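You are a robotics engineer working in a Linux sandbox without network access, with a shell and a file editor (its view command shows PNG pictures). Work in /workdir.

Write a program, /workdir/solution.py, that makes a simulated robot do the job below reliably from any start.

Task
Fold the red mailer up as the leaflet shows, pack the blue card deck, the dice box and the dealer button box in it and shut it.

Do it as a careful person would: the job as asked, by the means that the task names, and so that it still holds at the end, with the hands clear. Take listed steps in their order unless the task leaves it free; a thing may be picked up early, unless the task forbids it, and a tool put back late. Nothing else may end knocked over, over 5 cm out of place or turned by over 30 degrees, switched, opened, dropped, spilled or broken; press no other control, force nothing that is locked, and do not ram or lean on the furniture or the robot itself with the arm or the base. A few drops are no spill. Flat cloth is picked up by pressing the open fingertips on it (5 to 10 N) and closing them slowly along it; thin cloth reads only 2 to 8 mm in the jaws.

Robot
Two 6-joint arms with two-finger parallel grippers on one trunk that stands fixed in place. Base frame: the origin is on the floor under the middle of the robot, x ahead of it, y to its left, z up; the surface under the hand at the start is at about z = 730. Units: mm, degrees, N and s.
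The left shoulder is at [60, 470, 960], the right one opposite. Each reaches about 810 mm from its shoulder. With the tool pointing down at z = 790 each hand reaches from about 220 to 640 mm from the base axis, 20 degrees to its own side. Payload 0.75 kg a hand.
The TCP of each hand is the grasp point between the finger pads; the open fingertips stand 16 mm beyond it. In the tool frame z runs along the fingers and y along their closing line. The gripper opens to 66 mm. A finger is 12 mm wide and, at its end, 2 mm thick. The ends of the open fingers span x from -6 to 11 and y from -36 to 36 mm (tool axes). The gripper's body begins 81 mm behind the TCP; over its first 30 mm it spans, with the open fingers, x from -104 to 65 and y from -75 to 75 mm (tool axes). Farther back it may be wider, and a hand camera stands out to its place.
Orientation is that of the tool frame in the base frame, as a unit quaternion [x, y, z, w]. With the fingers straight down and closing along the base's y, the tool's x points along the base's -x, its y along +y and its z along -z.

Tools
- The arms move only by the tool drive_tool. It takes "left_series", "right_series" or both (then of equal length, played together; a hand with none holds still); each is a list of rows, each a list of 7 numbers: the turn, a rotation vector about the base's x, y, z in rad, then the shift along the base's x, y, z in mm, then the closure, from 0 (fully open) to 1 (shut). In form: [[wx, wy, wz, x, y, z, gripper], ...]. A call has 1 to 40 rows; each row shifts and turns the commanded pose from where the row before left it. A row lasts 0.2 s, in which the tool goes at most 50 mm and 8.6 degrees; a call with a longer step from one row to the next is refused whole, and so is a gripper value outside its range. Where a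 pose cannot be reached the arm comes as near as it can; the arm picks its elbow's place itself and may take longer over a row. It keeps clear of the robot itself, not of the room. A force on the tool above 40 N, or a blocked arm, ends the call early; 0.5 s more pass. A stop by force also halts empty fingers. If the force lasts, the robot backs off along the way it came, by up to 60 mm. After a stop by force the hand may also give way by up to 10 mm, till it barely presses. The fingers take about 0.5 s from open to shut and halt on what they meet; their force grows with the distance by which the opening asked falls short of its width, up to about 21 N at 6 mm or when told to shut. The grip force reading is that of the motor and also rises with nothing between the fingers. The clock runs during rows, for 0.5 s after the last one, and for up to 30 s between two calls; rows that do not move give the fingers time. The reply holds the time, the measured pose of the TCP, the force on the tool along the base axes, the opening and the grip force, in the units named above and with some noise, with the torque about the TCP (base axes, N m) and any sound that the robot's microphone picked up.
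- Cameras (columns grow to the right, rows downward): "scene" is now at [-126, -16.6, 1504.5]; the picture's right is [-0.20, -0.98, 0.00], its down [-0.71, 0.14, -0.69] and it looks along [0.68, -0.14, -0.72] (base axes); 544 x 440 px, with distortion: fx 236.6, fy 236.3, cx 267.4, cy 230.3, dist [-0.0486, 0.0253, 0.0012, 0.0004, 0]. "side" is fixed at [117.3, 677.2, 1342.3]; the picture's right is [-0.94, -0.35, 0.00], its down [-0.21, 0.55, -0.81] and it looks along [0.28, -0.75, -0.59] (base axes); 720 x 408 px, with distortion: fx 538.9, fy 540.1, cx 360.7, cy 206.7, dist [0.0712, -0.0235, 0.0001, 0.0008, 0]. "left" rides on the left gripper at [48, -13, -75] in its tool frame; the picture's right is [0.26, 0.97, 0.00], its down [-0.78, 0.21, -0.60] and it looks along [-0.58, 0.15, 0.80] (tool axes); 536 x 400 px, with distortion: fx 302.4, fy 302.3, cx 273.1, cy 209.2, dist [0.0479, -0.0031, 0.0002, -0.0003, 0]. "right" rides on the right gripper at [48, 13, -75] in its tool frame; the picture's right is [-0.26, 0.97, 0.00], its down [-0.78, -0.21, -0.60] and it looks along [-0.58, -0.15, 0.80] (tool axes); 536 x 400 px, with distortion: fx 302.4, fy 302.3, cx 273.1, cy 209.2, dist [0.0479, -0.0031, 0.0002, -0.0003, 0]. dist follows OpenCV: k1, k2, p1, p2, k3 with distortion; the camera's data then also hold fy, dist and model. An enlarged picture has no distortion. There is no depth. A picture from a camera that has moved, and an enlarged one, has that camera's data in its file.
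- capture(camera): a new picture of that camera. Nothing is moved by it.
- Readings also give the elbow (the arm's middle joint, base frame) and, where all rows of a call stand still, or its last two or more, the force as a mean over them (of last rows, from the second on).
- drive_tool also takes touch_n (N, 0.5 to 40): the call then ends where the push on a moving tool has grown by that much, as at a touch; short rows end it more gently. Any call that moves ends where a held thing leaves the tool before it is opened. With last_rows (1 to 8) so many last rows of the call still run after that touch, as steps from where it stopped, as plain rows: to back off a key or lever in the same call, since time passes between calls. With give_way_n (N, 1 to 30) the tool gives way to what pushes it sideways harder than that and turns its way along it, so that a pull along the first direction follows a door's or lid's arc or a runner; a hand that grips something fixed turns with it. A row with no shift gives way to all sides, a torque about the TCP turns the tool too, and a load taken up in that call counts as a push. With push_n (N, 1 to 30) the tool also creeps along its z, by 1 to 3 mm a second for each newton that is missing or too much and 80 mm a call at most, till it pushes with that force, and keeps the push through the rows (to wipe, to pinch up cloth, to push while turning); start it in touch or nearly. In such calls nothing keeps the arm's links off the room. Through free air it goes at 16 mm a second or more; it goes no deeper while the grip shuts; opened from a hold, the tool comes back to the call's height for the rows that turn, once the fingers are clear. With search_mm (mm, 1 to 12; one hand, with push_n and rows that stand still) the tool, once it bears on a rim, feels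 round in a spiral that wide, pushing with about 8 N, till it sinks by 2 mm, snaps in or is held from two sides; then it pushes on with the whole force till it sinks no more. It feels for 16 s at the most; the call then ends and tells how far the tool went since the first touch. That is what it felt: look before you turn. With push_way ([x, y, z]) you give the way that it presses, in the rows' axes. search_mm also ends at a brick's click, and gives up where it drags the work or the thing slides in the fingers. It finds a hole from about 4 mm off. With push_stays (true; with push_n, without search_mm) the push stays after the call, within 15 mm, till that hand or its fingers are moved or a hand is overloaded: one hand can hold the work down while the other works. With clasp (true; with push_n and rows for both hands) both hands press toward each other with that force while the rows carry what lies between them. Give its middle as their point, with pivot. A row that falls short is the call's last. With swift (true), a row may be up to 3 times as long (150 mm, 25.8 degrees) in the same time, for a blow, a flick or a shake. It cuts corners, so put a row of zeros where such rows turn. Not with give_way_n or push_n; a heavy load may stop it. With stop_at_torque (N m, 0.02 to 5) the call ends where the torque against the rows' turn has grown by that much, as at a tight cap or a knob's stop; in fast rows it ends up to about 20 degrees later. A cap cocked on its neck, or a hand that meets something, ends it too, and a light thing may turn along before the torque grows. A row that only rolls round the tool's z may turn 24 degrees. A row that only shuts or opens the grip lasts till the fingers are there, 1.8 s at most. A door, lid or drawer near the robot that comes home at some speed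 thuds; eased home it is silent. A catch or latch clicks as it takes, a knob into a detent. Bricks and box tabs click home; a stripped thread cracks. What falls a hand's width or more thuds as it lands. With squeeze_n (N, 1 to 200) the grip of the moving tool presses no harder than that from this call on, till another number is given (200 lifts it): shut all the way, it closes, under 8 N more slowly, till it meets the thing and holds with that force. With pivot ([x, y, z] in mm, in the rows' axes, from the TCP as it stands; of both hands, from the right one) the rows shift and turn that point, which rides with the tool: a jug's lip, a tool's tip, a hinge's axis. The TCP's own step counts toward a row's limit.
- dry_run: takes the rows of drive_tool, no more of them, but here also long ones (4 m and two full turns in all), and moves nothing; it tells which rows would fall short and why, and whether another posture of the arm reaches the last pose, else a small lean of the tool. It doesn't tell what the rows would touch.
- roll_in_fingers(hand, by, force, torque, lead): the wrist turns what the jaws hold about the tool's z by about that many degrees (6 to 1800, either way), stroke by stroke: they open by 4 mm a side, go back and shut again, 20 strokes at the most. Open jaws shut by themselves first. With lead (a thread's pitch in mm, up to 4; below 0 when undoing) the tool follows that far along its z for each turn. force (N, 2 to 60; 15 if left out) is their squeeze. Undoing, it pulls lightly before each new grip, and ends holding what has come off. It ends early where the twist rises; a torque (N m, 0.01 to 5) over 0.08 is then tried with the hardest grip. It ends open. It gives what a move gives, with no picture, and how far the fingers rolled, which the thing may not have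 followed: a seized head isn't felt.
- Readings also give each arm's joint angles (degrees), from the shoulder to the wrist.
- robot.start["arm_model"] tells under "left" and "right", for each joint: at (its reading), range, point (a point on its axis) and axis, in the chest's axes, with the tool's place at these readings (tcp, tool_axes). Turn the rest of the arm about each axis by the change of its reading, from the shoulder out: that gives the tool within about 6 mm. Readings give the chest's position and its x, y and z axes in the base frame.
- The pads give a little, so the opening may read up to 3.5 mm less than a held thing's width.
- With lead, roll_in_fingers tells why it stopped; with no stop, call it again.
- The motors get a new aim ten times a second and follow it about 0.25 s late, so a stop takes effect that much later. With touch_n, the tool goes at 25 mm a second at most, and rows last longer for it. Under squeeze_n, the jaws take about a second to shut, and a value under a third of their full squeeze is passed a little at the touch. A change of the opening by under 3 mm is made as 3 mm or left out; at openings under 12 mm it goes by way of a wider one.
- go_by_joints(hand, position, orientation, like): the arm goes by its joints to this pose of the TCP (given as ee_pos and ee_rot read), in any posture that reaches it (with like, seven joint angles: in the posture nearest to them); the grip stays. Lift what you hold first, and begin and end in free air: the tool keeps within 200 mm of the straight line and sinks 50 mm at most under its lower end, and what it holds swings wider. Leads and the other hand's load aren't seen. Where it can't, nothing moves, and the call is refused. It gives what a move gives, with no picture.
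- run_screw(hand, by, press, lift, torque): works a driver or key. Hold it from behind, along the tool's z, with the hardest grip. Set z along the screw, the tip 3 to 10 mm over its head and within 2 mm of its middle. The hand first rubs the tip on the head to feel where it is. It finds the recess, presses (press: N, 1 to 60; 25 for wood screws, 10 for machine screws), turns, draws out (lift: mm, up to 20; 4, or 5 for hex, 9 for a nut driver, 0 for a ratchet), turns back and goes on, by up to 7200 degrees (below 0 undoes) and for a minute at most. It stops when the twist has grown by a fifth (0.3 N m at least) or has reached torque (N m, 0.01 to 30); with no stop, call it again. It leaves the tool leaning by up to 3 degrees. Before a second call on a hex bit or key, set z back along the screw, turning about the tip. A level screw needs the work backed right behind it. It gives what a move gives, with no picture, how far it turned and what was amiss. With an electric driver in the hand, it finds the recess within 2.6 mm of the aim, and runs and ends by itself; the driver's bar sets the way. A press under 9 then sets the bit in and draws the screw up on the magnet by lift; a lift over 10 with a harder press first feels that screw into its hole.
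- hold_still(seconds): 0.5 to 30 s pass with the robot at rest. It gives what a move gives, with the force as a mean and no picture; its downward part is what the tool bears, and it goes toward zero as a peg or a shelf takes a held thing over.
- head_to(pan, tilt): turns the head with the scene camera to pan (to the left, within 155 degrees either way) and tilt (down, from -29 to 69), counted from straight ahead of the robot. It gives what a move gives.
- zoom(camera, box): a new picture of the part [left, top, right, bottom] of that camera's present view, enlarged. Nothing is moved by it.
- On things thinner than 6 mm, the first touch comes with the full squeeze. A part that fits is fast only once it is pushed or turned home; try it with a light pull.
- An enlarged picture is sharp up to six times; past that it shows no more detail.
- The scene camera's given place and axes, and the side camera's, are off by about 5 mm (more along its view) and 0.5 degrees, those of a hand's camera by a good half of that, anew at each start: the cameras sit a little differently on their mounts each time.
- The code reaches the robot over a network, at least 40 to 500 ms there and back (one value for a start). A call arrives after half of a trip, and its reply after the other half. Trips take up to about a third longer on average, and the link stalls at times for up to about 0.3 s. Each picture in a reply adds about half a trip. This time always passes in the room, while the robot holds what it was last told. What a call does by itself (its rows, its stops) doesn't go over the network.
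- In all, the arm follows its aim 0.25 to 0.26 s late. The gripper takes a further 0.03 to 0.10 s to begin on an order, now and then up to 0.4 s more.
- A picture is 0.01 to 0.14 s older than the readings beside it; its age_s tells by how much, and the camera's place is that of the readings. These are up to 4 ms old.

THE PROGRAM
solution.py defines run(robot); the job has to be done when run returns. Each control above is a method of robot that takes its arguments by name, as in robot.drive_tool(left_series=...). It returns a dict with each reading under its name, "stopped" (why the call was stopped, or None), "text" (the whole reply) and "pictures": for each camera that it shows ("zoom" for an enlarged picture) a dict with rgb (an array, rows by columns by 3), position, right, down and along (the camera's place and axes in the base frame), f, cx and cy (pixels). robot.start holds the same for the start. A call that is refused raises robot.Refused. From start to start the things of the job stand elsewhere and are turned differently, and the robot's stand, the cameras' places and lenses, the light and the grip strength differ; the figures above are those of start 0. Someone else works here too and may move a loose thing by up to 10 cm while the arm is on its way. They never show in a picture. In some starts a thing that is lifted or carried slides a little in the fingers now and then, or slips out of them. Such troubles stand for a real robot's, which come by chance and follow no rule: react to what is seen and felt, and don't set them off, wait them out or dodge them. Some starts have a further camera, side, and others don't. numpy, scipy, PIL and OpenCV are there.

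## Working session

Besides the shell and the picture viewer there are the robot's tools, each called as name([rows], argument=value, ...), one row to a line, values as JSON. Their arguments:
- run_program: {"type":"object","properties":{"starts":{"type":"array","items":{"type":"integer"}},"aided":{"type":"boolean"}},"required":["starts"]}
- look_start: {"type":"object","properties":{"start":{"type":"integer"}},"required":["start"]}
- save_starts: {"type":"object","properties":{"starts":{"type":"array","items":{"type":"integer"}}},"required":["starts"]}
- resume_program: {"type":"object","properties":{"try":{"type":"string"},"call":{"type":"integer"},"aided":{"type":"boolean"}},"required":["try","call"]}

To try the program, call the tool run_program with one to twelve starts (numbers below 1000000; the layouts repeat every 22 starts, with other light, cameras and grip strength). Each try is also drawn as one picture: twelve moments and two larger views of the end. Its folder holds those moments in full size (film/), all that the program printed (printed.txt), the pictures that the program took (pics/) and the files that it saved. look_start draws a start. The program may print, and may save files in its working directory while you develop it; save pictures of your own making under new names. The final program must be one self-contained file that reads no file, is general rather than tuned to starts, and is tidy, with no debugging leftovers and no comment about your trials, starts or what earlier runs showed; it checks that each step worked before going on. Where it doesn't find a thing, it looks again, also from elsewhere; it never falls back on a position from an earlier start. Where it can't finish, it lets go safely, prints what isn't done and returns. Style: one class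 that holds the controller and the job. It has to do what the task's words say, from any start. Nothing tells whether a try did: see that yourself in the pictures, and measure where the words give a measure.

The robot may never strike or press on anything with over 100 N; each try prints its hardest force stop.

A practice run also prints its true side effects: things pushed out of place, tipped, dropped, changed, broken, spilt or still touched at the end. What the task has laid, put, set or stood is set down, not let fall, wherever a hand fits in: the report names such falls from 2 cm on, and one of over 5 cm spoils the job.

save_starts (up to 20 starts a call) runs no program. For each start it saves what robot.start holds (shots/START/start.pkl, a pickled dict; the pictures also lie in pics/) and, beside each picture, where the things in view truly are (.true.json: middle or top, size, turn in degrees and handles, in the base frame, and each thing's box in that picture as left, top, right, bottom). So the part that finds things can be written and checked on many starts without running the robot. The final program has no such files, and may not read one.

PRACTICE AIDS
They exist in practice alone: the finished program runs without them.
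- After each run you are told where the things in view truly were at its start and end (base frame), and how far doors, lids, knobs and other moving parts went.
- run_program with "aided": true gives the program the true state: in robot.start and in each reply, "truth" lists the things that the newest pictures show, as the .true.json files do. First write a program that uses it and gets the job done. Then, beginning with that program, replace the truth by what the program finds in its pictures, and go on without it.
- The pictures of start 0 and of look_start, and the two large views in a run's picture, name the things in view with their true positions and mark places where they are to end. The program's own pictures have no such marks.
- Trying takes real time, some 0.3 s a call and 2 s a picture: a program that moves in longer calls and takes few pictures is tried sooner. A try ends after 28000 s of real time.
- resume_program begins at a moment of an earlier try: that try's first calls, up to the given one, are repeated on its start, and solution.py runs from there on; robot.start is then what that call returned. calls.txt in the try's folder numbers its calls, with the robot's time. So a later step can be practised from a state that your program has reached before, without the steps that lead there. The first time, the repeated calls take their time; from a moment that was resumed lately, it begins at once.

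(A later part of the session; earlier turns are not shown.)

```bash
cd /workdir && cat src/b_motion.py src/c_see.py
```

```text
class Packer:
    """Drives the two arms, keeps track of the mailer and does the job."""

    def __init__(self, robot):
        self.robot = robot
        self.now = robot.start
        self.errors = {'left': np.zeros(21), 'right': np.zeros(21), 'scene': np.zeros(6)}
        self.press = {h: np.zeros(3) for h in SIDE}
        self.grip = {h: 1 - self.width(h) / OPENING for h in SIDE}
        self.command, self.aim, self.wish, self.way = {}, {}, {}, {}
        for h in SIDE:
            self.resync(h)
        self.scene = None
        self.state = np.zeros(3 + len(CREASES))
        self.slack = np.full(len(CREASES), 0.3)
        self.things = {}
        self.clicks = 0
        self.exits = {}
        self.slant = 0
        self.attempt = 0

    # ---- Moving the arms

    def joints(self, hand):
        return np.radians(np.delete(self.now[hand + '_joint angles'], 2))

    def width(self, hand):
        return self.now[hand + '_gripper_width']

    def pose(self, hand):
        return bent(hand, self.joints(hand), self.errors[hand])

    def resync(self, hand, sagging=True):
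        """Takes up the arm's command anew from its readings, as after a stop."""
        q = self.joints(hand)
        self.command[hand] = forward(hand, q + sagging * SAG * weight_torque(hand, q))
        self.aim[hand], self.wish[hand], self.way[hand] = self.pose(hand), q, np.zeros(6)
        self.press[hand] = np.zeros(3)

    def steps(self, hand, path, speed, spin):
        """Cuts a path of waypoints into steps of one row each."""
        (p, R), g, f = self.aim[hand], self.grip[hand], self.press[hand]
        out = []
        for p1, R1, g1, f1 in path:
            g1 = g if g1 is None else g1
            f1 = -f1 * UP if np.isscalar(f1) else np.asarray(f1, float)
            q, q1 = inverse(hand, p, R), inverse(hand, p1, R1)
            w = turn_of(R1 @ R.T)
            by_joints = np.degrees(np.linalg.norm(w)) > 35 or abs(q1[5] - q[5]) > np.pi
            swing = np.degrees(max(np.linalg.norm(w), by_joints * abs(q1[5] - q[5]) * 1.2))
            n = int(np.ceil(max(np.linalg.norm(p1 - p) / speed, swing / spin, np.linalg.norm(f1 - f) / 5, 1)))
            for k in np.arange(1, n + 1) / n:
                Rk = forward(hand, q + (q1 - q) * k)[1] if by_joints else turn(w * k) @ R
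                out.append((p + (p1 - p) * k, Rk, g1, f + (f1 - f) * k))
            p, R, g, f = p1, R1, g1, f1
        return out

    def rows(self, hand, steps):
        """Rows that bring the true tool to the steps, making up for the joints' errors, sag, friction and give."""
        rows, errors = [], self.errors[hand]
        for p, R, g, f in steps:
            q = inverse(hand, p - errors[12:15], R)
            load = weight_torque(hand, q)
            _, _, at, axes = chain(hand, q)
            push = np.cross(axes, p + R[:, 2] * TIP - at) @ f / 1000
            q = q - errors[:6] + errors[6:12] * load
            self.way[hand] = np.clip(self.way[hand] + (q - self.wish[hand]) / np.radians(0.1), -1, 1)
            goal_p, goal_R = forward(hand, q + SAG * load + PLAY * self.way[hand] + GIVE * push)
            last_p, last_R = self.command[hand]
            w, d = turn_of(goal_R @ last_R.T), goal_p - last_p
            w, d = w / max(1, np.linalg.norm(w) / 0.149), d / max(1, np.linalg.norm(d) / 49.5)
            rows.append([float(x) for x in (*w, *d, np.clip(g, 0, 1))])
            self.command[hand] = last_p + d, turn(w) @ last_R
            self.wish[hand], self.aim[hand], self.grip[hand], self.press[hand] = q, (p, R), g, f
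        return rows

    def move(self, paths, speed=25, spin=6, rest=0, **options):
        """Plays a path for each hand in `paths`. A stop by force raises InterruptedError."""
        steps = {h: self.steps(h, path, speed, spin) for h, path in paths.items()}
        n = max(len(s) for s in steps.values()) + rest
        for i in range(0, n, 40):
            series = {h + '_series': self.rows(h, (s + s[-1:] * n)[i:min(n, i + 40)]) for h, s in steps.items()}
            try:
                self.now = self.robot.drive_tool(**series, **options)
            except self.robot.Refused as reason:
                for h in steps:
                    self.resync(h)
                raise InterruptedError from reason
            text, stopped = self.now['text'], self.now['stopped']
            self.clicks += text.count('click')
            blocked = bool(stopped) and 'held thing' not in text
            if stopped or 'out of reach' in text:
                for h in steps:
                    self.resync(h, not blocked)
                if blocked:
                    raise InterruptedError
                if stopped:
                    return self.move({h: self.remaining(h, s[i:]) for h, s in steps.items()}, speed, spin, rest, **options)

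    def remaining(self, hand, steps):
        """The steps from the one nearest to the tool on."""
        away = [np.linalg.norm(step[0] - self.aim[hand][0]) for step in steps]
        return steps[np.argmin(away):] if steps else [(*self.aim[hand], None, 0)]

    def learn(self, hand):
        """Folds what the joints missed in free air into the command."""
        miss = np.clip(self.joints(hand) - self.wish[hand], -0.02, 0.02)
        self.command[hand] = forward(hand, inverse(hand, *self.command[hand]) + miss * np.abs(self.way[hand]))
        self.wish[hand] = self.wish[hand] + miss

    def miss(self, hand):
        return self.pose(hand)[0] - self.aim[hand][0]

    def goto(self, paths, tolerance=3.0, tries=2, **options):
        """A move through free air that is corrected till it ends within the tolerance."""
        for _ in range(tries + 1):
            self.move(paths, **options)
            for h in paths:
                self.learn(h)
            paths = {h: [(*self.aim[h], None, 0)] for h in paths if np.linalg.norm(self.miss(h)) > tolerance}
            options = {'rest': 1}
            if not paths:
                break

    def point(self, uvw):
        """A point given in the mailer's axes, in the base frame."""
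        return rot_z(np.radians(self.state[2])) @ np.asarray(uvw, float) + [*self.state[:2], TABLE]

    def local(self, point):
        return (point - self.point((0, 0, 0))) @ rot_z(np.radians(self.state[2]))

    def at(self, uvw, fingers, closing, grip=1, finger=0, force=0):
        """The waypoint with a fingertip at uvw: that on the tool's side `finger` (1 or -1), or their middle (0).

        All is in the mailer's axes; a force that is a plain number presses down."""
        M = rot_z(np.radians(self.state[2]))
        R = M @ frame(fingers, closing)
        force = force if np.isscalar(force) else M @ np.asarray(force, float)
        return self.point(uvw) - R @ [0, finger * OPENING / 2 * (1 - grip), TIP], R, grip, force

    def on(self, panel, angles, point, fingers, closing, grip=1, finger=0, force=0):
        """Like `at`, but with place and directions in the axes of a panel, folded with these angles."""
        R, p = fold(self.angles(angles))[panel]
        return self.at(R @ point + p, R @ fingers, R @ closing, grip, finger, force)

    def tip(self, hand, finger=0):
        """Where that fingertip truly is, in the mailer's axes."""
        p, R = self.pose(hand)
        return self.local(p + R @ [0, finger * self.width(hand) / 2, TIP])

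    def retire(self, *hands, out=400, ahead=300):
        """Takes the hands up and aside, out of the head camera's way."""
        paths = {}
        for h in hands:
            p, R = self.aim[h]
            aside = np.array([ahead, SIDE[h] * out, 930.0])
            paths[h] = [(np.array([*p[:2], max(p[2], 880)]), R, None, 0), (aside, frame(-UP, (0, 1, 0)), None, 0)]
        self.move(paths, speed=35, spin=8)

    def release(self, *hands):
        """Takes the hands off the work, by the way out noted for them or else backward, and retires them."""
        for h in hands:
            p, R = self.aim[h]
            self.move({h: self.exits.pop(h, None) or [(p - 50 * R[:, 2], R, None, 0)]}, speed=14, squeeze_n=200)
        self.retire(*hands)

    # ---- Seeing

    def robot_pieces(self):
        """Convex clouds of points that hold both arms and the plate that they stand on."""
        pieces = [np.array(PLATE_EDGE)]
        for h in SIDE:
            p, R = self.pose(h)
            pieces += [part @ R.T + p for part in hand_parts(h, self.width(h))]
            shoulder, _, elbow, wrist = chain(h, self.joints(h))[2][:4]
            for a, b in ((shoulder, elbow), (elbow, wrist)):
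                pieces.append(np.vstack([block((-38, 38), (-38, 38), (-38, 38)) + c for c in np.linspace(a, b, 4)]))
        return pieces

    def view(self, camera, picture):
        """A picture without distortion, with its camera's true place, its map of red card and its clear pixels."""
        rgb, f, centre = picture['rgb'].astype('f4'), picture['f'], np.array([picture['cx'], picture['cy']])
        clear = np.ones(rgb.shape[:2], 'f4')
        if 'dist' in picture:
            lens, ideal = (np.array([[f, 0, centre[0]], [0, fy, centre[1]], [0, 0, 1]]) for fy in (picture['fy'], f))
            rgb, clear = (cv2.undistort(image, lens, np.asarray(picture['dist']), None, ideal) for image in (rgb, clear))
        given = picture['position'], np.array([picture[k] for k in ('right', 'down', 'along')])
        q = self.joints(camera) if camera in SIDE else None
        view = dict(camera=camera, rgb=rgb, f=f, centre=centre, given=given, joints=q,
                    spread=np.repeat([1.5, 0.006] if camera in SIDE else [0.05, 0.0001], 3))
        view['place'], view['axes'] = true_camera(view, self.errors[camera])
        for piece in self.robot_pieces():
            ahead = piece[(piece - view['place']) @ view['axes'][2] > 12]
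            if len(ahead) > 2:
                cv2.fillConvexPoly(clear, cv2.convexHull(np.round(project(view, ahead)).astype('i4')), 0)
        view['clear'] = cv2.erode(clear, np.ones((7, 7), 'u1'))
        redness = (rgb[..., 0] - rgb[..., 1]) / (rgb[..., 0] + rgb[..., 1] + 8)
        shown = redness[view['clear'] > 0.5]
        red, plain = np.median(np.r_[shown[shown > 0.34], 0.5]), np.median(np.r_[shown[shown < 0.12], 0.0])
        view['card'] = np.clip((redness - plain) / (red - plain) * 1.4 - 0.2, 0, 1).astype('f4')
        return view

    def capture(self, camera):
        return self.view(camera, self.robot.capture(camera=camera)['pictures'][camera])

    def enlarge(self, points, margin=30):
        """The head camera's enlarged view of the given points."""
        whole, seen = self.scene['size'], project(self.scene, points)
        part = max((np.ptp(seen, axis=0) + margin * self.scene['f'] / 450) / whole)
        half = whole / 2 * min(part, 1)
        middle = np.clip((seen.min(0) + seen.max(0)) / 2, half, whole - half)
        box = [float(x) for x in (*middle - half, *middle + half)]
        return self.view('scene', self.robot.zoom(camera='scene', box=box)['pictures']['zoom'])

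    def mailer_view(self, margin=30):
        turns, shifts = placed_panels(self.state)
        corners = np.vstack([np.array(p[3]) @ R[:, :2].T + s for p, R, s in zip(PANELS.values(), turns, shifts)])
        corners = np.vstack([corners, *(self.point((0, 0, 0)) + [0, 200 * s, 0] for s in SIDE.values())])
        return self.enlarge(np.maximum(corners, [220, -2000, 0]), margin)

    def table_view(self):
        return self.enlarge(block((220, 620), (-430, 430), (TABLE, TABLE)))

    def angle(self, crease):
        return self.state[3 + CREASES.index(crease)]

    def angles(self, changes=()):
        return {**dict(zip(CREASES, self.state[3:])), **dict(changes)}

    def spot(self, panel, point, changes=()):
        R, p = fold(self.angles(changes))[panel]
        return R @ point + p

    def expect(self, angles, slack=8):
        """Notes the angles at which creases should now stand, and how surely, for the next look to start from."""
        for crease, angle in angles.items():
            self.state[3 + CREASES.index(crease)] = angle
            self.slack[CREASES.index(crease)] = slack

    def settle(self, views, state, ranges):
        """Fits the mailer near `state`, trying each crease in `ranges` at all of its angles there."""
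        expected, spread = state, np.r_[15, 15, 6, self.slack]
        state = fit_mailer(views, state, np.r_[spread[:3], np.minimum(self.slack, 1.5)], [(4, 32), (2, 12)])[0]
        for _ in range(2):
            for crease, (low, high) in ranges.items():
                k = 3 + CREASES.index(crease)
                trials = np.tile(state, (int((high - low) / 5) + 2, 1))
                trials[1:, k] = np.linspace(low, high, len(trials) - 1)
                state = min(trials, key=lambda trial: mismatch(views, trial) + 1.5 * abs(trial[k] - expected[k]))
            state, _, _, good, share = fit_mailer(views, state, spread, [(3, 18), (2, 10), (1, 6), (1, 4)])
        return state, share * (good > 50)

    def look(self, ranges=None, hands=()):
        """Brings the mailer's state up to date; where it isn't found as expected, it is searched for."""
        ranges = ranges or {}
        for attempt in range(3):
            views = [self.mailer_view(30 + 60 * attempt)] + [self.capture(h) for h in (SIDE if attempt else hands)]
            state, share = self.settle(views, self.state, ranges)
            if share < 0.68:
                headings = self.state[2] + np.arange(-48, 49, 6)
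                other = self.settle(views, search_mailer(self.table_view(), self.state, headings), ranges)
                state, share = max((state, share), other, key=lambda fit: fit[1])
            if share > 0.55:
                self.state = state
                return
        raise RuntimeError('the mailer is not seen as it should be')

    def hover(self, paths_of, tolerance=6):
        """Brings hands over the mailer and looks again; tells if it still lies where it did."""
        before = self.state[:3].copy()
        self.goto(paths_of, tolerance, speed=30, spin=8)
        self.look()
        return np.abs(self.state[:3] - before).max() < 8

    def find_blank(self):
        """Finds the flat blank anywhere on the table; gives the head camera's view of it."""
        for _ in range(3):
            self.state = search_mailer(self.table_view(), self.state, range(-180, 180, 6))
            view = self.mailer_view(50)
            view['spread'] = CAMERA_SPREAD['scene']
            self.state, _, _, good, share = fit_mailer([view], self.state, np.r_[30, 30, 10, self.slack], FIRST_PASSES)
            if good > 100 and share > 0.6:
                return view
        raise RuntimeError('the flat mailer is not found')

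    def sighting(self, view):
        """Where a camera truly is by its view of the flat blank, and how firmly that is known; None if unclear."""
        place, axes = true_camera(view, self.errors[view['camera']])
        view = dict(view, place=place, axes=axes, spread=np.repeat([20, 0.07], 3))
        for nudge in np.vstack([np.zeros(3), axes * 0.09, axes * -0.09]):
            start = shifted(view, np.r_[0, 0, 0, nudge])
            _, error, cover, good, share = fit_mailer([start], self.state, np.full(len(self.state), 1e-3), FIRST_PASSES)
            if good > 60 and share > 0.75:
                found = shifted(start, error[0])
                scatter = np.diag(np.repeat([0.5, 0.002], 3) ** 2) * (view['camera'] in SIDE)
                return view, found['place'], found['axes'], np.linalg.inv(np.linalg.cholesky(cover[-6:, -6:] + scatter))

    def solve_errors(self, views):
        """Sets the errors of arms and cameras, and the blank's pose, that best explain the views; tells if they do."""
        sightings = [s for s in map(self.sighting, views) if s]
        spread = np.r_[np.tile(np.r_[ARM_SPREAD, CAMERA_SPREAD['hand']], 2), CAMERA_SPREAD['scene'], 15, 15, 2]
        middle = np.array([*self.state[:2], 0])

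        def split(x):
            left, right, scene, blank = np.split(x * spread, [21, 42, 48])
            return {'left': left, 'right': right, 'scene': scene}, blank

        def misses(x):
            errors, blank = split(x)
            M, out = rot_z(np.radians(blank[2])), []
            for view, place, axes, firmness in sightings:
                p, A = true_camera(view, errors[view['camera']])
                out.append(firmness @ np.r_[p - M @ (place - middle) - middle - [*blank[:2], 0], turn_of(A.T @ axes @ M.T)])
            return np.array(out)

        x, weights = np.zeros(len(spread)), np.ones((len(sightings), 1))
        for _ in range(3):
            x = least_squares(lambda x: np.r_[x, (misses(x) * weights).ravel()], x, method='lm', ftol=1e-3).x
            weights = 1 / np.sqrt(1 + (misses(x) ** 2).mean(1, keepdims=True) / 3)
        self.errors, blank = split(x)
        self.state[:3] += blank
        sound = [s[0]['camera'] for s, weight in zip(sightings, weights) if weight > 0.6]
        return 'scene' in sound and min(map(sound.count, SIDE)) >= 5

    def calibrate(self):
        """Each hand looks at the flat blank from several poses, which tells where hands and cameras truly are."""
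        self.robot.head_to(pan=0, tilt=58)
        self.retire(*SIDE)
        whole = self.capture('scene')
        self.scene = {key: whole[key] for key in ('place', 'axes', 'f', 'centre')}
        self.scene['size'] = np.array(whole['clear'].shape[::-1], float)
        for _ in range(4):
            views = [self.find_blank()]
            across = np.clip(self.point((70, 0, 0))[1], -60, 60)
            for hand, s in SIDE.items():
                mirror = np.array([1, s, 1])
                for place, fingers, closing in SURVEY:
                    goal = place * mirror + [0, across, 0], frame(fingers * mirror, closing * mirror * s), 0, 0
                    self.move({hand: [goal]}, speed=35, spin=8, rest=2)
                    views.append(self.capture(hand))
                self.retire(hand)
            before = self.state.copy()
            self.find_blank()
            if np.abs(self.state - before)[:3].max() < 2.5:
                self.solve_errors(views)
                sound = self.solve_errors(views)
                self.aim = {h: self.pose(h) for h in SIDE}
                if sound:
                    return True
        raise RuntimeError('the hands could not be calibrated on the flat mailer')

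    def find_thing(self, name):
        """Searches the table for a thing; gives its x, y and bearing."""
        top = TABLE + THINGS[name][2]
        sides = (1, -1) if self.things.get(name, (0, 1 if name == 'blue card deck' else -1))[1] > 0 else (-1, 1)
        for out, ahead in ((500, 230), (180, 250), (330, 480), (400, 300)):
            for s in sides:
                view = self.enlarge(block((200, 660), (-30 * s, 640 * s), (top, top)), 0)
                place = match_thing(view, name, np.array([400, 300 * s, top]), 340)
                if place is not None:
                    self.things[name] = place
                    return place
            self.retire(*SIDE, out=out, ahead=ahead)
        raise RuntimeError(f'the {name} is not found')
```

```bash
cd /workdir && cat src/d_job.py src/e_fold.py
```

```text
    # ---- Handling the things

    def grasp_bearing(self, name, place):
        """Of the ways to take a thing across its width, the one with the least turn that leaves the fingers room."""
        def cost(bearing):
            tips = place[:2] + np.outer((34, -34), rot_z(np.radians(bearing))[:2, 1])
            gaps = [(np.abs((tips - at[:2]) @ rot_z(np.radians(at[2]))[:2, :2]) - np.divide(THINGS[other][:2], 2)).max(1)
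                    for other, at in self.things.items() if other != name]
            return abs(bearing) + 20 * max(0, 12 - np.min(gaps))

        return min(wrap(place[2] + np.array([0, symmetry(name)]), 180), key=cost)

    def grasp_pose(self, place, height, grip, short=0, force=0):
        """The waypoint with the fingertips round a thing at `place` (x, y, bearing), `height` over the table.

        The fingers lean along the thing where the arm's reach or the lid call for that."""
        M = rot_z(np.radians(place[2]))
        R = M @ frame(lean(self.slant, 0), (0, 1, 0))
        return np.array([*place[:2], TABLE + height]) - M[:, 0] * short - R[:, 2] * TIP, R, grip, force

    def holds(self, hand, name):
        return -5 < self.width(hand) - THINGS[name][1] < 2

    def grasp(self, name, hand, place, rest, wide):
        """From just over a thing that lies `rest` above the table, grips and lifts it; tells if it is held."""
        def over(height, grip):
            return self.grasp_pose(place, rest + height, grip)

        self.goto({hand: [over(27, wide)]}, 1.5, speed=8)
        self.move({hand: [over(4, wide)]}, speed=6)
        if self.miss(hand)[2] > 6:
            return False
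        self.exits[hand] = [over(4, 1)] + [over(4, wide)] * 3 + [over(45, wide)]
        self.move({hand: [over(4, 1)]}, rest=3)
        self.move({hand: [over(20, 1)]}, speed=8)
        return self.holds(hand, name)

    def pick(self, name, hand):
        """Takes a thing from the table, looking at it on the way down; tells if it is held."""
        wide = max(0, 1 - (THINGS[name][1] + 22) / OPENING)
        place = np.r_[self.things[name][:2], self.grasp_bearing(name, self.things[name])]
        for height, span, tolerance in ((105, 25, 5), (42, 10, 2)):
            self.goto({hand: [self.grasp_pose(place, height, wide, height * np.radians(self.slant + 14))]}, tolerance)
            seen = match_thing(self.capture(hand), name, np.r_[place[:2], TABLE + THINGS[name][2]], span)
            if seen is None:
                return False
            off = np.r_[seen[:2] - place[:2], wrap(seen[2] - place[2], symmetry(name))]
            if np.abs(off).max() > span:
                return False
            place = place + off
        return self.grasp(name, hand, place, 0, wide)

    def carry(self, name, hand, path, tolerance=6, speed=20):
        """Moves a held thing; if it has slipped out, the attempt ends."""
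        self.goto({hand: path}, tolerance, speed=speed)
        if not self.holds(hand, name):
            self.exits[hand] = [(self.aim[hand][0] + 20 * UP, self.aim[hand][1], None, 0)]
            raise InterruptedError

    def set_aside(self, name):
        """Sets a thing down out of the way of the folding."""
        for other in THINGS:
            if other == name or other not in self.things:
                self.find_thing(other)
        x, y, _ = self.things[name]
        if x > 505 and not -310 < y < 360:
            return True
        hand = 'left' if y > 0 else 'right'
        self.slant = np.interp(np.hypot(x - 60, abs(y) - 470), [430, 520], [0, 16])
        if self.pick(name, hand):
            others = [place[:2] for other, place in self.things.items() if other != name]
            slots = [np.array([540, SIDE[hand] * y, 0]) for y in range(400 if hand == 'left' else 345, 580, 20)]
            slot = max(slots, key=lambda slot: min(100, *(np.linalg.norm(slot[:2] - other) for other in others)))
            p, R = self.aim[hand]
            self.exits[hand] = [self.grasp_pose(slot, *step) for step in ((36, 1), (4, 1), (4, 0), (4, 0), (4, 0), (45, 0))]
            self.carry(name, hand, [(p + 16 * UP, R, 1, 0), self.exits[hand][0]])
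            self.move({hand: [self.grasp_pose(slot, 4, 1)]}, speed=6, rest=1)
            del self.exits[hand][:2]
        self.release(hand)
        return False

    # ---- Moving the mailer

    def slide_track(self, goal, count):
        """Poses that lead the blank to the goal and keep its far edge off the leaflet."""
        def extent(heading):
            return (EDGE_AT @ rot_z(np.radians(heading))[0]).max()
        track = np.linspace(self.state[:3], goal, count)
        limit = np.maximum(FAR_LIMIT, self.state[0] + extent(self.state[2]) - 3 * np.arange(count))
        track[:, 0] = np.minimum(track[:, 0], limit - [extent(heading) for heading in track[:, 2]])
        return track

    def press_ways(self, track):
        """For each hand, the way of a spot on the blank that it can follow all along the track; None if there is none."""
        inland = cv2.erode(AREAS.max(0), np.ones((41, 41), 'u1'))
        spots = np.array([(u, v, 0) for u in range(-100, 300, 20) for v in range(-210, 211, 20)
                          if inland[v + 320, u + 320] and not (abs(u) < 70 and 75 < abs(v) < 108)])
        ways = np.array([spots @ rot_z(np.radians(a)).T + [x, y, TABLE] for x, y, a in track])
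        fits = [(ways[..., 0] > 243).all(0) & (np.linalg.norm(ways[..., :2] - [60, 470 * s], axis=2) < 590).all(0)
                for s in SIDE.values()]
        apart = (ways[:, :, None, 1] - ways[:, None, :, 1]).min(0)
        cost = np.linalg.norm((spots[:, None] + spots) / 2 - [60, 0, 0], axis=2) + 2 * np.abs(apart - 200)
        cost[~(fits[0][:, None] & fits[1] & (apart > 145))] = np.inf
        if cost.min() < np.inf:
            return {h: ways[:, k] for h, k in zip(SIDE, np.unravel_index(cost.argmin(), cost.shape))}

    def slide(self, ways):
        """Both hands press on the flat blank with their shut fingertips and lead it along their ways."""
        def press(hand, k, height, force=0, pull=0):
            way, s = ways[hand], SIDE[hand]
            R = frame(lean(np.interp(np.linalg.norm(way[k, :2] - [60, 470 * s]), [420, 590], [8, 18]), -85 * s), (0, 1, 0))
            ahead = way[min(k + 1, len(way) - 1)] - way[max(k - 1, 0)]
            return way[k] + UP * height - R[:, 2] * TIP, R, 1, pull * ahead / (np.linalg.norm(ahead) + 0.5) - force * UP

        unmoved = self.hover({h: [press(h, 0, 80), press(h, 0, 15)] for h in SIDE})
        if unmoved:
            self.move({h: [press(h, 0, 4), press(h, 0, 3, 18)] for h in SIDE}, speed=5)
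            self.move({h: [press(h, k, 3, 18, 6) for k in range(1, len(ways[h]))] for h in SIDE}, speed=50, rest=1)
        self.release(*SIDE)
        return unmoved

    def is_at(self, goal, within=20, turned=8):
        off = np.abs(goal - self.state[:3])
        return off[:2].max() < within and off[2] < turned

    def turn_blank(self):
        """Turns the blank so that its front wall faces the right hand and its lid the left."""
        self.look()
        if self.is_at(CROSSWISE, 14, 7):
            return True
        off = CROSSWISE - self.state[:3]
        off += np.clip(off, -5, 5) * [1, 1, 1.6]
        for farthest, most in ((250, 60), (250, 40), (120, 40), (120, 20), (120, 0), (50, 0)):
            step = np.r_[off[:2] * min(1, farthest / np.linalg.norm(off[:2])), np.clip(off[2], -most, most)]
            track = self.slide_track(self.state[:3] + step, int((np.linalg.norm(step[:2]) + 2.5 * abs(step[2])) / 8) + 3)
            ways = self.press_ways(track)
            if ways:
                if self.slide(ways):
                    self.state[:3] += (track[-1] - self.state[:3]) * 0.85
                return False
        raise RuntimeError('the blank lies out of reach')

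    def carry_box(self, goal):
        """Leads the mailer to the goal by its front wall."""
        def wall(angle, height, grip):
            return self.on('front', {'front': angle}, (-59 - height, -25, 0), (1, 0, 0), (0, 0, -1), grip)

        if self.hover({'right': [wall(85, 105, 0.3)]}):
            angle = max(self.angle('front'), 68)
            self.goto({'right': [wall(angle, 85, 0.3)]})
            self.move({'right': [wall(angle, 42, 0.3)]}, speed=12)
            self.move({'right': [wall(angle, 42, 1)]}, rest=3)
            start, path = self.state[:3].copy(), []
            for t in np.linspace(0, 1, 9)[1:]:
                self.state[:3] = start + (goal - start) * t
                path.append(wall(angle + (90 - angle) * t, 42, 1))
            self.exits['right'] = [wall(88, 42, 0.4)] * 3 + [wall(88, 100, 0.4)]
            self.move({'right': path}, speed=10, spin=4, rest=1)
            self.expect({'front': 86})
        self.release('right')

    def square_up(self):
        """Turns the mailer back so that its front wall faces the robot."""
        self.look()
        if self.is_at(SQUARE, 12, 5):
            return True
        self.carry_box(SQUARE)
        return False

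    # ---- Folding the walls

    def hold_floor(self, hand, u, v, fingers, closing):
        """Pins the floor to the table with the shut fingertips."""
        def over(height, force=0):
            return self.at((u, v, height), fingers, closing, force=force)

        if not self.hover({hand: [over(115)]}):
            raise InterruptedError
        self.goto({hand: [over(15)]})
        self.exits[hand] = [over(4), over(115)]
        self.move({hand: [over(4), over(3, 24)]}, speed=5)

    def gap(self, panel, edge):
        """The room between the table and a panel's edge."""
        return self.spot(panel, (*edge, -CARD / 2))[2]

    def lift_edge(self, hand, panel, edge, bends, push):
        """Raises a flat flap by friction, with the pad of the outer finger pressed on its cut edge, till it is creased."""
        edge = np.array([*edge, 0.0])
        out = np.sign(edge) * (np.abs(edge) == np.abs(edge).max())
        fingers, closing = -UP - out * np.tan(np.radians(7)), np.abs(out) * [1, -1, 0]

        def pad(place, force=0, T=np.eye(3)):
            return self.at(place, T @ fingers, T @ closing, 0, out @ closing, force)

        flat = self.spot(panel, edge) * [1, 1, 0] + UP / 2
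        self.goto({hand: [pad(flat + 7 * out + 90 * UP), pad(flat + 7 * out + 35 * UP)]}, 5, spin=8)
        self.goto({hand: [pad(flat + 7 * out + 8 * UP)]}, 1.2)
        self.move({hand: [pad(flat + 6 * out), pad(flat + 6 * out, 8), pad(flat, 8), pad(flat - out, -push * out - 8 * UP)]},
                  speed=2.5, rest=1)
        path = []
        for part in np.linspace(0, 1, 9)[1:]:
            R, p = fold(self.angles({crease: angle * part for crease, angle in bends.items()}))[panel]
            T = turn(turn_of(R) * (0.9 if panel == 'tuck' else 0.6))
            path.append(pad(R @ (edge - out - UP) + p, -push * R @ out, T))
        self.move({hand: path}, speed=2.5, rest=1)
        loose = R @ (edge + 4 * out) + p
        clear = flat + 9 * out + loose[2] * UP
        self.move({hand: [pad(loose, 0, T), pad(clear, 0, T), pad(clear + 8 * out + 25 * UP)]}, speed=7)
        self.expect({crease: max(0, 0.45 * angle - 5) for crease, angle in bends.items()})

    def crease_flap(self, hand, panel, edge, bends):
        """Lifts a flap's edge till a finger fits under it, pushing harder each time that the pad slips."""
        for push in (15, 17, 19, 21):
            if self.gap(panel, edge) < 7:
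                self.lift_edge(hand, panel, edge, bends, push)
                self.retire(hand)
                self.look({panel: (0, 30)})
        if self.gap(panel, edge) < 7:
            raise InterruptedError

    def end_finger(self, hand, place, tilt, grip=0, force=0):
        """The waypoint for the lower finger at the front wall (the right hand) or at the back wall (the left)."""
        return self.at(place, lean(tilt, 90 + 90 * SIDE[hand]), (1, 0, 0), grip, SIDE[hand], force)

    def sweep(self, hand, strokes, speed):
        """Pushes a panel over, stroke by stroke, making up for what the arm lags, while the other hand braces.

        A stroke lists (panel, angles, point on its underside, tilt, closure, force)."""
        lead, holder = 0.0, OTHER[hand]
        for stroke in strokes:
            path = []
            for panel, angles, point, tilt, grip, force in stroke:
                R, p = fold(self.angles(angles))[panel]
                place, normal = R @ (*point, -CARD / 2) + p, R[:, 2]
                path.append(self.end_finger(hand, place + lead * normal, tilt, grip, force * normal))
            brace = -0.7 * path[-1][3] * [1, 1, 0] - 24 * UP
            self.move({hand: path, holder: [(*self.aim[holder], None, brace)]}, speed=speed, rest=1)
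            lead = np.clip(lead + 0.7 * (place - self.tip(hand, SIDE[hand])) @ normal, -15, 25)

    def fold_front(self):
        """Folds the front wall far over, so that it springs back to upright."""
        self.look({'front': (0, 110), 'left front ear': (-50, 10), 'right front ear': (-50, 10)})
        if self.angle('front') > 83:
            return True
        if self.angle('front') < 4 and not self.is_at(CROSSWISE, 25, 11):
            self.turn_blank()
            return False
        self.hold_floor('left', 4, -28, lean(38, 175), (0, 1, 0))
        self.crease_flap('right', 'front', (-126.4, 30), {'front': 36})

        def key(angle, force=4.8):
            tilt = np.interp(angle, [35, 55, 95, 150], [52, 50, 40, 28])
            return 'front', {'front': angle}, (-114, 42), tilt, np.interp(angle, [55, 95], [0, 0.5]), force

        def place(angle, out=0, up=0):
            _, angles, point, tilt, grip, _ = key(angle)
            return self.end_finger('right', self.spot('front', (*point, -CARD / 2), angles) + [-out, 0, up], tilt, grip)

        start = self.angle('front')
        under = max(start / 2, start - 25)
        self.move({'right': [place(under, 35, 70), place(under, 32, 30)]})
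        self.goto({'right': [place(under, 27, 1)]}, 2)
        self.move({'right': [place(under)]}, speed=5)
        self.sweep('right', [[key(angle)] for angle in (20, 35, 55, 75, 95, 115, 135, 150, 160, 164) if angle > start], 6)
        self.move({'right': [place(130), place(105), place(70), place(70, 35, 70)],
                   'left': [(*self.aim['left'], None, 24)]}, speed=10)
        self.release(*SIDE)
        self.expect({'front': 86, 'left front ear': -32, 'right front ear': -32})
        return False

    def raise_lid(self):
        """Scoops up the tuck flap and carries lid and back wall up with it."""
        self.crease_flap('left', 'tuck', (303, 0), {'lid': 3, 'tuck': 40})
        low = self.gap('tuck', (303, 0)) / 2

        def key(angle):
            return 'tuck', {'back': angle, 'lid': min(angle, 11), 'tuck': 18}, (275, 0), min(60, 54 + angle / 2), 0, 1.3

        start = self.angle('back')
        edge = self.spot('tuck', (303, 0, 0))[0]
        self.move({'left': [self.end_finger('left', (edge + 20, 0, low + up), 50) for up in (80, 30)]})
        self.goto({'left': [self.end_finger('left', (edge + 14, 0, low + 1), 52)]}, 2)
        self.move({'left': [self.end_finger('left', (edge - 18, 0, low - 1), 52)]}, speed=6)
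        self.sweep('left', [[key(angle) for angle in stroke if angle > start - 5]
                            for stroke in ((2, 6, 12, 25), (40, 55, 70, 85))], 15)
        down = [self.spot('tuck', (275, 0, 0), {'back': back, 'lid': lid, 'tuck': 16})
                for back, lid in ((70, 8), (55, 4), (40, 0), (28, 0))]
        self.move({'left': [self.end_finger('left', place, 60) for place in down + [(320, 0, 110)]]}, speed=20)
        self.expect({'back': 40, 'lid': 0, 'tuck': 12})

    def push_back_wall(self):
        """Pushes the raised back wall far over with the shut fingertips."""
        def key(angle):
            out = np.interp(angle, [38, 60, 75, 90, 110], [90, 60, 30, 0, -8])
            tilt = np.interp(angle, [38, 60, 75, 90, 110, 128, 150], [80, 78, 72, 62, 52, 45, 38])
            force = 264 / (68 + out) * (1 + (angle > 130))
            return 'lid' if out > 0 else 'back', {'back': angle, 'lid': 0}, (127 + out, 0), tilt, 1, force

        def place(angle, out=0):
            panel, angles, point, tilt, _, _ = key(angle)
            return self.end_finger('left', self.spot(panel, (*point, -CARD / 2), angles) + [out, 0, 0], tilt, 1)

        start = self.angle('back')
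        self.move({'left': [place(start, 110), place(start, 32)]})
        strokes = [[key(angle) for angle in stroke if angle > start] for stroke in ((38, 60, 75), (90, 110), (128,), (140,), (150,))]
        self.sweep('left', strokes, 8)
        self.move({'left': [place(130), place(105), place(85), place(75, 75), place(70, 150)],
                   'right': [(*self.aim['right'], None, 24)]}, speed=10)
        self.expect({'back': 72, 'lid': -14, 'tuck': 8, 'left back ear': -10, 'right back ear': -10})

    def fold_back(self):
        """Folds the back wall, with the lid on it, far over, so that it springs back to nearly upright."""
        self.look({'back': (0, 100), 'lid': (-30, 20), 'front': (55, 100)})
        if self.angle('back') > 60:
            return True
        if not self.is_at(CROSSWISE, 25, 11):
            self.carry_box(CROSSWISE)
            return False
        self.hold_floor('right', -24, 0, -UP, (0, -1, 0))
        self.exits['right'].insert(0, self.at((-24, 0, 3), lean(8, 0), (0, -1, 0), force=20))
        self.move({'right': [self.at((-24, 0, 3), lean(40, 0), (0, -1, 0), force=24)]}, spin=4)
        self.expect({'front': 55})
        if self.angle('back') < 25:
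            self.raise_lid()
            self.look({'back': (0, 60), 'lid': (-15, 15)})
        if self.angle('back') >= 25:
            self.push_back_wall()
        self.release(*SIDE)
        self.expect({'front': 74})
        return False

    def push_ear(self, hand, wall):
        """Sweeps an ear far over into the box with the shut fingertips, low down so that its wall doesn't give."""
        s, end, ear = SIDE[hand], 1 if wall == 'back' else -1, f'{hand} {wall} ear'
        keys = np.transpose([(0, 46, -90, 0), (50, 42, -88, 0), (90, 24, -85, 25), (120, 17, -40, 55), (160, 25, -25, 75)]
                            if wall == 'back' else [(-25, 20, -90, 0), (10, 42, -90, 0), (35, 42, -90, 0),
                                                    (70, 32, -95, 30), (110, 26, -125, 70), (160, 27, -152, 90)])
        start, upright = self.angle(ear), max(self.angle(wall), 78)

        def finger(angle, place=None):
            tilt, toward, roll = (np.interp(angle, keys[0], column) for column in keys[1:])
            slope = np.interp(angle, [min(start, 29), 30, 90, 160], [self.angle(wall), upright, upright, 70])
            if place is None:
                place = self.spot(ear, (end * 81, s * 138, 0), {wall: slope, ear: angle})
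            return self.at(place, lean(tilt, toward * s), rot_z(s * np.radians(roll))[:, 1])

        corner = self.spot(ear, (end * 109, s * 151, 0))
        p, R, _, _ = finger(start - 6, (corner[0] + end * 28, s * 138, 24))
        self.goto({hand: [self.at((-10, s * 190, 110), lean(25, -90 * s), (0, 1, 0)), (p - 60 * R[:, 2], R, 1, 0)]}, 8)
        self.goto({hand: [(p, R, 1, 0)]}, 5)
        self.move({hand: [finger(angle) for angle in np.linspace(start - 6, 162, 10)]}, speed=9, rest=1)
        p, R = self.aim[hand]
        p = p + self.point((-end * 10, 0, 0)) - self.point((0, 0, 0))
        self.move({hand: [(p - 15 * R[:, 2], R, 1, 0), (p + 90 * UP, R, 1, 0)]}, speed=15)
        self.expect({ear: 85})

    def pin_floor(self, hand):
        self.hold_floor(hand, 0, 34 * SIDE[hand], lean(24, -90 * SIDE[hand]), (-SIDE[hand], 0, 0))

    def fold_ears(self):
        self.look({'front': (55, 95), **{f'{hand} {wall} ear': (-45, 110) for hand in SIDE for wall in ('front', 'back')}})
        for hand in SIDE:
            walls = [wall for wall in ('front', 'back') if self.angle(f'{hand} {wall} ear') < 74]
            if walls and not self.is_at(SQUARE):
                self.carry_box(SQUARE)
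            elif walls:
                self.pin_floor(OTHER[hand])
                for wall in walls:
                    self.push_ear(hand, wall)
                self.release(hand, OTHER[hand])
            if walls:
                return False
        return True
```

```bash
cd /workdir && cat src/z_end.py src/dev_tail.py mk.py mock.py rs.sh lg.py
```

```text
    # ---- The job

    def plan(self):
        """The steps. Each looks at how things stand, tells if it is done, and if not, makes one attempt."""
        return [('finding the mailer', self.calibrate),
                *((f'setting the {name} aside', partial(self.set_aside, name)) for name in THINGS),
                ('turning the blank', self.turn_blank),
                ('the front wall', self.fold_front),
                ('the back wall', self.fold_back),
                ('turning the mailer back', self.square_up),
                ('the ears', self.fold_ears),
                *((f'the {hand} wall', partial(self.roll_side, hand)) for hand in ('right', 'left')),
                *((f'packing the {name}', partial(self.pack, name)) for name in THINGS),
                ('the wings and the tuck flap', self.fold_flaps),
                ('shutting the lid', self.shut_lid)]

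    def let_go(self):
        for hand in sorted(SIDE, key=lambda hand: hand in self.exits):
            for _ in range(3):
                try:
                    self.release(hand)
                    break
                except InterruptedError:
                    continue

    def persist(self, step):
        for self.attempt in range(10):
            try:
                if step():
                    return
            except InterruptedError:
                self.let_go()
        raise RuntimeError('no attempt worked')

    def work(self):
        plan = self.plan()
        for k, (_, step) in enumerate(plan):
            try:
                self.persist(step)
            except RuntimeError as trouble:
                self.let_go()
                print(f'Stopped: {trouble}. Not done: ' + ', '.join(name for name, _ in plan[k:]) + '.')
                return
        print('The mailer is folded, packed and shut.')


def run(robot):
    Packer(robot).work()


# ======== development only
import pickle, time, sys, traceback
np.set_printoptions(precision=1, suppress=True, linewidth=220)
SHORT = [''.join(w[0].upper() for w in c.split()) if ' ' in c else {'front':'F','back':'B','lid':'LID','tuck':'TK'}[c] for c in CREASES]
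def truth_state(T):
    x = np.full(19, np.nan)
    for t in T or []:
        if t['name'] == 'red mailer': x[:3] = *t['centre'][:2], wrap(t['yaw'] + 90)
        elif 'now' in t and t['name'].startswith('red mailer'):
            n = t['name'][11:].replace('tuck flap', 'tuck').replace(' lid wing', ' wing').replace(' wall top', ' top').replace(' wall', '')
            x[3 + CREASES.index(n)] = t['now']
    return x
class Spy:
    def __init__(s, robot, job):
        s.r, s.job, s.start, s.Refused, s.calls, s.truth, s.pics = robot, job, robot.start, robot.Refused, 0, robot.start.get('truth'), 0
    def call(s, name, **k):
        s.calls += 1
        try: r = getattr(s.r, name)(**k)
        except s.Refused as e:
            s.job.say('  !! refused', name, str(e)[:200]); raise
        s.truth = r.get('truth', s.truth)
        if name == 'drive_tool':
            extra = [l for l in r['text'].split('\n') if l.strip() and not l.startswith(('clock', 'left_', 'right_', 'chest', 'head pan', 'stops so far')) and 'joints allow' not in l]
            if extra: s.job.say('  !!', s.calls, sys._getframe(4).f_code.co_name, sys._getframe(4).f_lineno, str(extra)[:260])
        return r
    def drive_tool(s, **k): return s.call('drive_tool', **k)
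    def capture(s, **k): return s.call('capture', **k)
    def zoom(s, **k): return s.call('zoom', **k)
    def head_to(s, **k): return s.call('head_to', **k)
    def hold_still(s, **k): return s.call('hold_still', **k)
class Dev(Packer):
    def __init__(s, robot):
        s.log, s.t0 = [], time.time()
        super().__init__(Spy(robot, s))
    def say(s, *a): print(*a, file=open('say.txt', 'a'))
    def snapshot(s): return pickle.dumps({k: v for k, v in s.__dict__.items() if k not in ('robot', 'now', 'log', 't0')})
    def view(s, camera, picture):
        s.log.append(('view', s.robot.calls, camera, dict(picture, rgb=cv2.imencode('.png', picture['rgb'][..., ::-1])[1]), s.snapshot(), {k: v for k, v in s.now.items() if k not in ('pictures', 'truth', 'arm_model')}, s.robot.truth))
        return super().view(camera, picture)
    def move(s, paths, *a, **k):
        try: return super().move(paths, *a, **k)
        finally: s.note(paths)
    def note(s, paths):
        x = truth_state(s.robot.truth)
        f = sys._getframe(2); f = [g for g in (f, f.f_back, f.f_back.f_back) if g.f_code.co_name not in ('goto', 'hover')][0]
        s.log.append(('move', s.robot.calls, f.f_code.co_name, f.f_lineno, s.now['clock'], x, s.state.copy(), {h: (s.tip(h), s.miss(h) @ rot_z(np.radians(s.state[2])), np.array(s.now[h + '_wrist_force']), s.width(h), np.degrees(s.joints(h)), h in paths) for h in SIDE}, {t['name']: (s.local(np.array(t['centre'])), t['yaw'], t['tilt']) for t in s.robot.truth or [] if t['name'] in THINGS}))
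    def show(s, tag):
        x = truth_state(s.robot.truth); d = s.state - x
        s.say(f'{s.robot.calls:4d} t{s.now["clock"]:.0f} {tag}', s.state[:3], 'err', d[:3], ' '.join(f'{n}={a:.0f}' + (f'({e:+.0f})' if abs(e) > 2.5 else '') for n, a, e in zip(SHORT, s.state[3:], d[3:]) if abs(a) > 1 or abs(e) > 2.5))
    def settle(s, *a):
        r = super().settle(*a); s.shares = getattr(s, 'shares', []) + [round(float(r[1]), 2)]; return r
    def look(s, *a, **k):
        s.shares = []
        try: return super().look(*a, **k)
        finally: s.show(f'look {sys._getframe(1).f_code.co_name} {s.shares}')
    def sighting(s, v):
        r = super().sighting(v)
        if not r: s.say('no sighting', v['camera'], s.robot.calls)
        return r
    def solve_errors(s, sightings):
        r = super().solve_errors(sightings)
        for c, e in s.errors.items(): s.say(c, *((np.degrees(e[:12]), e[12:18], np.degrees(e[18:])) if c in SIDE else (e[:3], np.degrees(e[3:]))))
        s.say('blank', r, s.state[:3], 'true', truth_state(s.robot.truth)[:3])
        return r
    def find_thing(s, name):
        r = super().find_thing(name); t = [t for t in s.robot.truth or [] if t['name'] == name]
        s.say(s.robot.calls, 'found', name, r, t and (t[0]['centre'], t[0]['yaw'], t[0]['tilt'])); return r
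    def seen_in_box(s, name):
        r = super().seen_in_box(name); t = [t for t in s.robot.truth or [] if t['name'] == name]
        s.say(s.robot.calls, 'in box', name, r, t and (s.local(np.array(t[0]['centre'])), t[0]['yaw'], t[0]['tilt'])); return r
    def lay_in(s, name, hand, ahead):
        s.say(s.robot.calls, 'ahead', round(float(ahead), 1)); return super().lay_in(name, hand, ahead)
    def work(s):
        plan = s.plan(); first = 0
        if RESUME:
            first, s.robot.calls, blob = RESUME; s.__dict__.update(pickle.loads(blob))
        try:
            for k, (name, step) in list(enumerate(plan))[first:LAST]:
                s.log.append(('stage', s.robot.calls, k, s.snapshot(), s.now['clock'])); s.say(f'== {k} {name} call {s.robot.calls} real {time.time() - s.t0:.0f}')
                s.persist(step)
            s.log.append(('stage', s.robot.calls, k + 1, s.snapshot(), s.now['clock'])); s.say(f'== END call {s.robot.calls} real {time.time() - s.t0:.0f}')
        except Exception:
            s.say('FAILED', traceback.format_exc()[-500:]); print('FAILED', k, traceback.format_exc().split('\n')[-2])
        pickle.dump(s.log, open('log.pkl', 'wb'))
def run(robot):
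    Dev(robot).work()
"""mk.py final | mk.py dev [LAST] | mk.py RUN STAGE [LAST]"""
import sys,pickle,glob
a=sys.argv[1:]; text=''.join(open(f).read() for f in sorted(glob.glob('src/?_*.py')))
if a[0]!='final':
    res=None
    if a[0]!='dev':
        l=[l for l in pickle.load(open(f'runs/{a[0]}/log.pkl','rb')) if l[0]=='stage' and l[2]==int(a[1])][0]; res=(l[2],l[1],l[3]); print('call',l[1],'clock',l[4]); a=a[1:]
    text+=f'\nRESUME={res!r}\nLAST={int(a[1]) if len(a)>1 else None}\n'+open('src/dev_tail.py').read()
open('solution.py','w').write(text)
"""Offline run of the plan with an ideal robot: reports joint margins and clearances. mock.py START [FIRST LAST [x y heading]]"""
import sys,pickle,glob,json,numpy as np,cv2
from scipy.spatial import cKDTree
exec(compile(''.join(open(f).read() for f in sorted(glob.glob('/workdir/src/?_*.py'))),'solution.py','exec'))
np.set_printoptions(precision=0,suppress=True,linewidth=200)
def loft(secs,step=5):
    out=[]
    for a,b in zip(secs[:-1],secs[1:]):
        a,b=np.array(a,float),np.array(b,float)
        for t in np.linspace(0,1,int(abs(b[0]-a[0])/step)+2):
            z,x0,x1,y0,y1=a+(b-a)*t; xs=np.linspace(x0,x1,int((x1-x0)/step)+2); ys=np.linspace(y0,y1,int((y1-y0)/step)+2)
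            out+=[(x,y,z) for x in xs for y in ys if t in(0,1) or x in(x0,x1) or y in(y0,y1)]
    return np.array(out)
FING=loft([(16,-5,7,0,2),(-42,-27,27,0,24),(-78,-22,22,0,24)],4)
PARTS={'rail':loft([(-78,-26,26,-75,75),(-97,-26,26,-75,75)],6),'d405':loft([(-88,-104,-62,-21,21),(-125,-100,-55,-21,21)],6),'wrist':loft([(-97,-55,22,-25,25),(-150,-30,22,-25,25),(-225,-25,25,-30,30)],8)}
CAM=loft([(-72,44,65,4,26),(-95,44,65,4,26)],6); PARTS['cam']=CAM
def cloud(g,h):
    o=33*(1-g); return dict(PARTS,cam=CAM*[1,-SIDE[h],1],fP=FING+[0,o,0],fM=FING*[1,-1,1]-[0,o,0])
MAPS={}
for n,(_,_,_,o) in PANELS.items():
    m=np.ones((700,700),'u1'); cv2.fillPoly(m,[np.round(np.array(o)[:,::-1]+350).astype('i4')],0); MAPS[n]=cv2.distanceTransform(m,cv2.DIST_L2,5)
LIM=np.array([[-175,175],[-104,70],[2,178],[-175,175],[-105,126],[-175,175]])
class Rob:
    class Refused(Exception): pass
    def head_to(s,**k): pass
class Mock(Packer):
    def __init__(s,start):
        r=Rob(); r.start=pickle.load(open(f'/workdir/shots/{start}/start.pkl','rb')); super().__init__(r); s.now=dict(r.start,text='',stopped=None)
        T={t['name']:t for f in glob.glob(f'/workdir/shots/{start}/pics/*.true.json') for t in json.load(open(f))['things']}
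        s.state[:3]=*T['red mailer']['centre'][:2],wrap(T['red mailer']['yaw']+90)
        s.things={n:np.array([*T[n]['centre'][:2],T[n]['yaw']+90*('deck' in n)]) for n in THINGS}; s.q={h:s.joints(h) for h in SIDE}; s.held=None; s.quiet=False; s.rowsum=0
    def note(s,k,v,lim):
        if v<lim: s.acc[k]=min(s.acc.get(k,1e9),v)
    def move(s,paths,speed=25,spin=6,rest=0,**o):
        steps={h:s.steps(h,p,speed,spin) for h,p in paths.items()}; s.acc={}; n=max(map(len,steps.values())); s.rowsum+=n+rest+4
        turns,shifts=placed_panels(s.state)
        for i in range(n):
            for h,st in steps.items():
                p,R,g,f=st[min(i,len(st)-1)]; s.aim[h]=p,R; s.grip[h]=g; s.press[h]=f
                q=inverse(h,p,R); d=np.degrees(q); s.note(h[0]+':jump',-np.abs(np.degrees(q-s.q[h])).max(),-25); s.q[h]=s.wish[h]=q
                s.note(h[0]+':q5',abs(d[4]),20); s.note(h[0]+':bend',d[2]-11.3,30)
                for j in range(6): s.note(f'{h[0]}:lim{j+1}',min(d[j]-LIM[j,0],LIM[j,1]-d[j]),6)
                s.now[h+'_joint angles']=list(np.insert(d,2,0)); s.now[h+'_gripper_width']=max(3,66*(1-g))
            W={h:{k:P@s.aim[h][1].T+s.aim[h][0] for k,P in cloud(s.grip[h],h).items()} for h in SIDE}
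            if np.linalg.norm(s.aim['left'][0]-s.aim['right'][0])<330:
                s.note('hands',cKDTree(np.vstack(list(W['left'].values()))[::2]).query(np.vstack(list(W['right'].values()))[::3],distance_upper_bound=50)[0].min(),18)
            for h in steps:
                for k,P in W[h].items():
                    if k!='cam': s.note(f'{h[0]}:{k}-plate',np.hypot(np.maximum(P[:,0]-180,0),np.maximum(P[:,2]-835,0)).min(),10)
                    s.note(f'{h[0]}:{k}-leaflet',(625+(P[:,2]-730)*.25-P[:,0]+np.maximum(np.abs(P[:,1]+50)-300,0)).min(),10)
                    s.note(f'{h[0]}:{k}-table',P[:,2].min()-730,8 if k in PARTS else -4)
                    if P[:,2].min()<1000:
                        for name,R,p in zip(PANELS,turns,shifts):
                            if k not in PARTS and (not FINGERS or abs(R[2,2]-1)<1e-3 and p[2]<733): continue
                            X=(P-p)@R; ij=np.clip(np.round(X[:,:2]+350).astype(int),0,699)
                            s.note(f'{h[0]}:{k}-{name}',np.hypot(MAPS[name][ij[:,0],ij[:,1]],X[:,2]).min()-1.5,6)
        f=sys._getframe(1); f=[g for g in (f,f.f_back,f.f_back.f_back) if g.f_code.co_name not in ("goto","hover")][0]
        if s.acc and not s.quiet: print(f'  {f.f_code.co_name}:{f.f_lineno}',' '.join(h[0]+str(np.degrees(s.q[h]).round().astype(int).tolist()).replace(' ','') for h in steps),' '.join(f'{k}={v:.0f}' for k,v in s.acc.items()))
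        if s.held and s.grip[s.held[0]]>.9: p,R=s.aim[s.held[0]]; s.things[s.held[1]]=np.r_[(p+R[:,2]*16)[:2],np.degrees(np.arctan2(R[1,1],R[0,1]))-90]
        else: s.held=None
        return True
    def learn(s,h): pass
    def look(s,*a,**k): pass
    def capture(s,c): return dict(place=0,axes=0,f=0,centre=0,clear=np.ones((2,2)))
    def mailer_view(s,*a): return {}
    def find_blank(s): return 0
    def sighting(s,v): s.n=getattr(s,'n',-1)+1; return [{'camera':(['scene']+['left']*7+['right']*7)[s.n]}]
    def solve_errors(s,a): return True
    def find_thing(s,n): return s.things[n]
    def seen_in_box(s,n): return np.zeros(3) if np.abs(s.local([*s.things[n][:2],730])[:2]).max()<60 else None
    def latch_side(s,h): super().latch_side(h); s.clicks=2
    def holds(s,h,n): s.held=h,n; return True
def fit_mailer(v,state,*a): return state,0,0,100,1
def match_thing(v,name,m,*a): return np.r_[m[:2]-[AHEAD*(m[2]>800),0],job.things[name][2]]
import os; AHEAD=float(os.environ.get('AHEAD',0))
FINGERS='-f' in sys.argv
if __name__=='__main__':
    a=[float(x) for x in sys.argv[1:] if x!='-f']; job=Mock(int(a[0])); first,last=(int(a[1]),int(a[2])) if len(a)>1 else (0,99)
    for k,(name,step) in list(enumerate(job.plan()))[:last]:
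        job.quiet=k<first
        if k==first and len(a)>3: job.state[:3]=a[3:6]
        if not job.quiet: print('==',k,name,job.state[:3],'t',job.rowsum//5)
        job.persist(step)
    print('== end',job.state[:3],'t',job.rowsum//5)
#!/bin/bash
# rs.sh RUN [FIRSTCALL] : short report
awk -v f=${2:-0} '{n=$1; if($1=="!!")n=$2; if(n+0>=f || $1=="==" || $1=="FAILED" || /Error/) print}' runs/$1/say.txt | grep -v -e '^left \[' -e '^right \[' -e '^scene \[' -e found -e 'look hover' -e '^blank' -e '^  File' | sed -e 's/ look / /' -e 's/\[ */[/g' -e 's/  */ /g' -e 's/approached as far as the arm can//' | cut -c1-200
"""lg.py RUN FIRST LAST [creases]"""
from off import *
a,b=int(sys.argv[2]),int(sys.argv[3]); want=sys.argv[4].split(',') if len(sys.argv)>4 else None
I=lambda v:','.join(f'{x:.0f}' for x in v); last=None; box=None
for l in load(sys.argv[1]):
    if l[0]!='move': continue
    x=l[5]; last=x.copy() if last is None else last
    if a<=l[1]<=b:
        o=f'{l[1]} {l[2]}'
        if np.isfinite(x[0]) and (box is None or np.abs(x[:3]-box).max()>1.5): o+=f' box {I(x[:3])}'; box=x[:3]
        o+=' '+' '.join(f'{n}={v:.0f}' for n,v,w in zip(SHORT,x[3:],last[3:]) if np.isfinite(v) and ((n in want) if want else not abs(v-w)<2))
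        for h,(tip,miss,F,w,q,moved) in l[7].items():
            if moved: o+=f' | {h[0]} {I(tip)} m {I(miss)} F {I(F@rot_z(np.radians(l[6][2])))} w{w:.0f}'
        if len(l)>8 and len(sys.argv)>5: o+=''.join(f' [{n[:4]} {I(p)} y{y:.0f} t{t}]' for n,(p,y,t) in l[8].items() if n.startswith(sys.argv[5]))
        print(o)
    last=np.where(np.isfinite(x),x,last)
```

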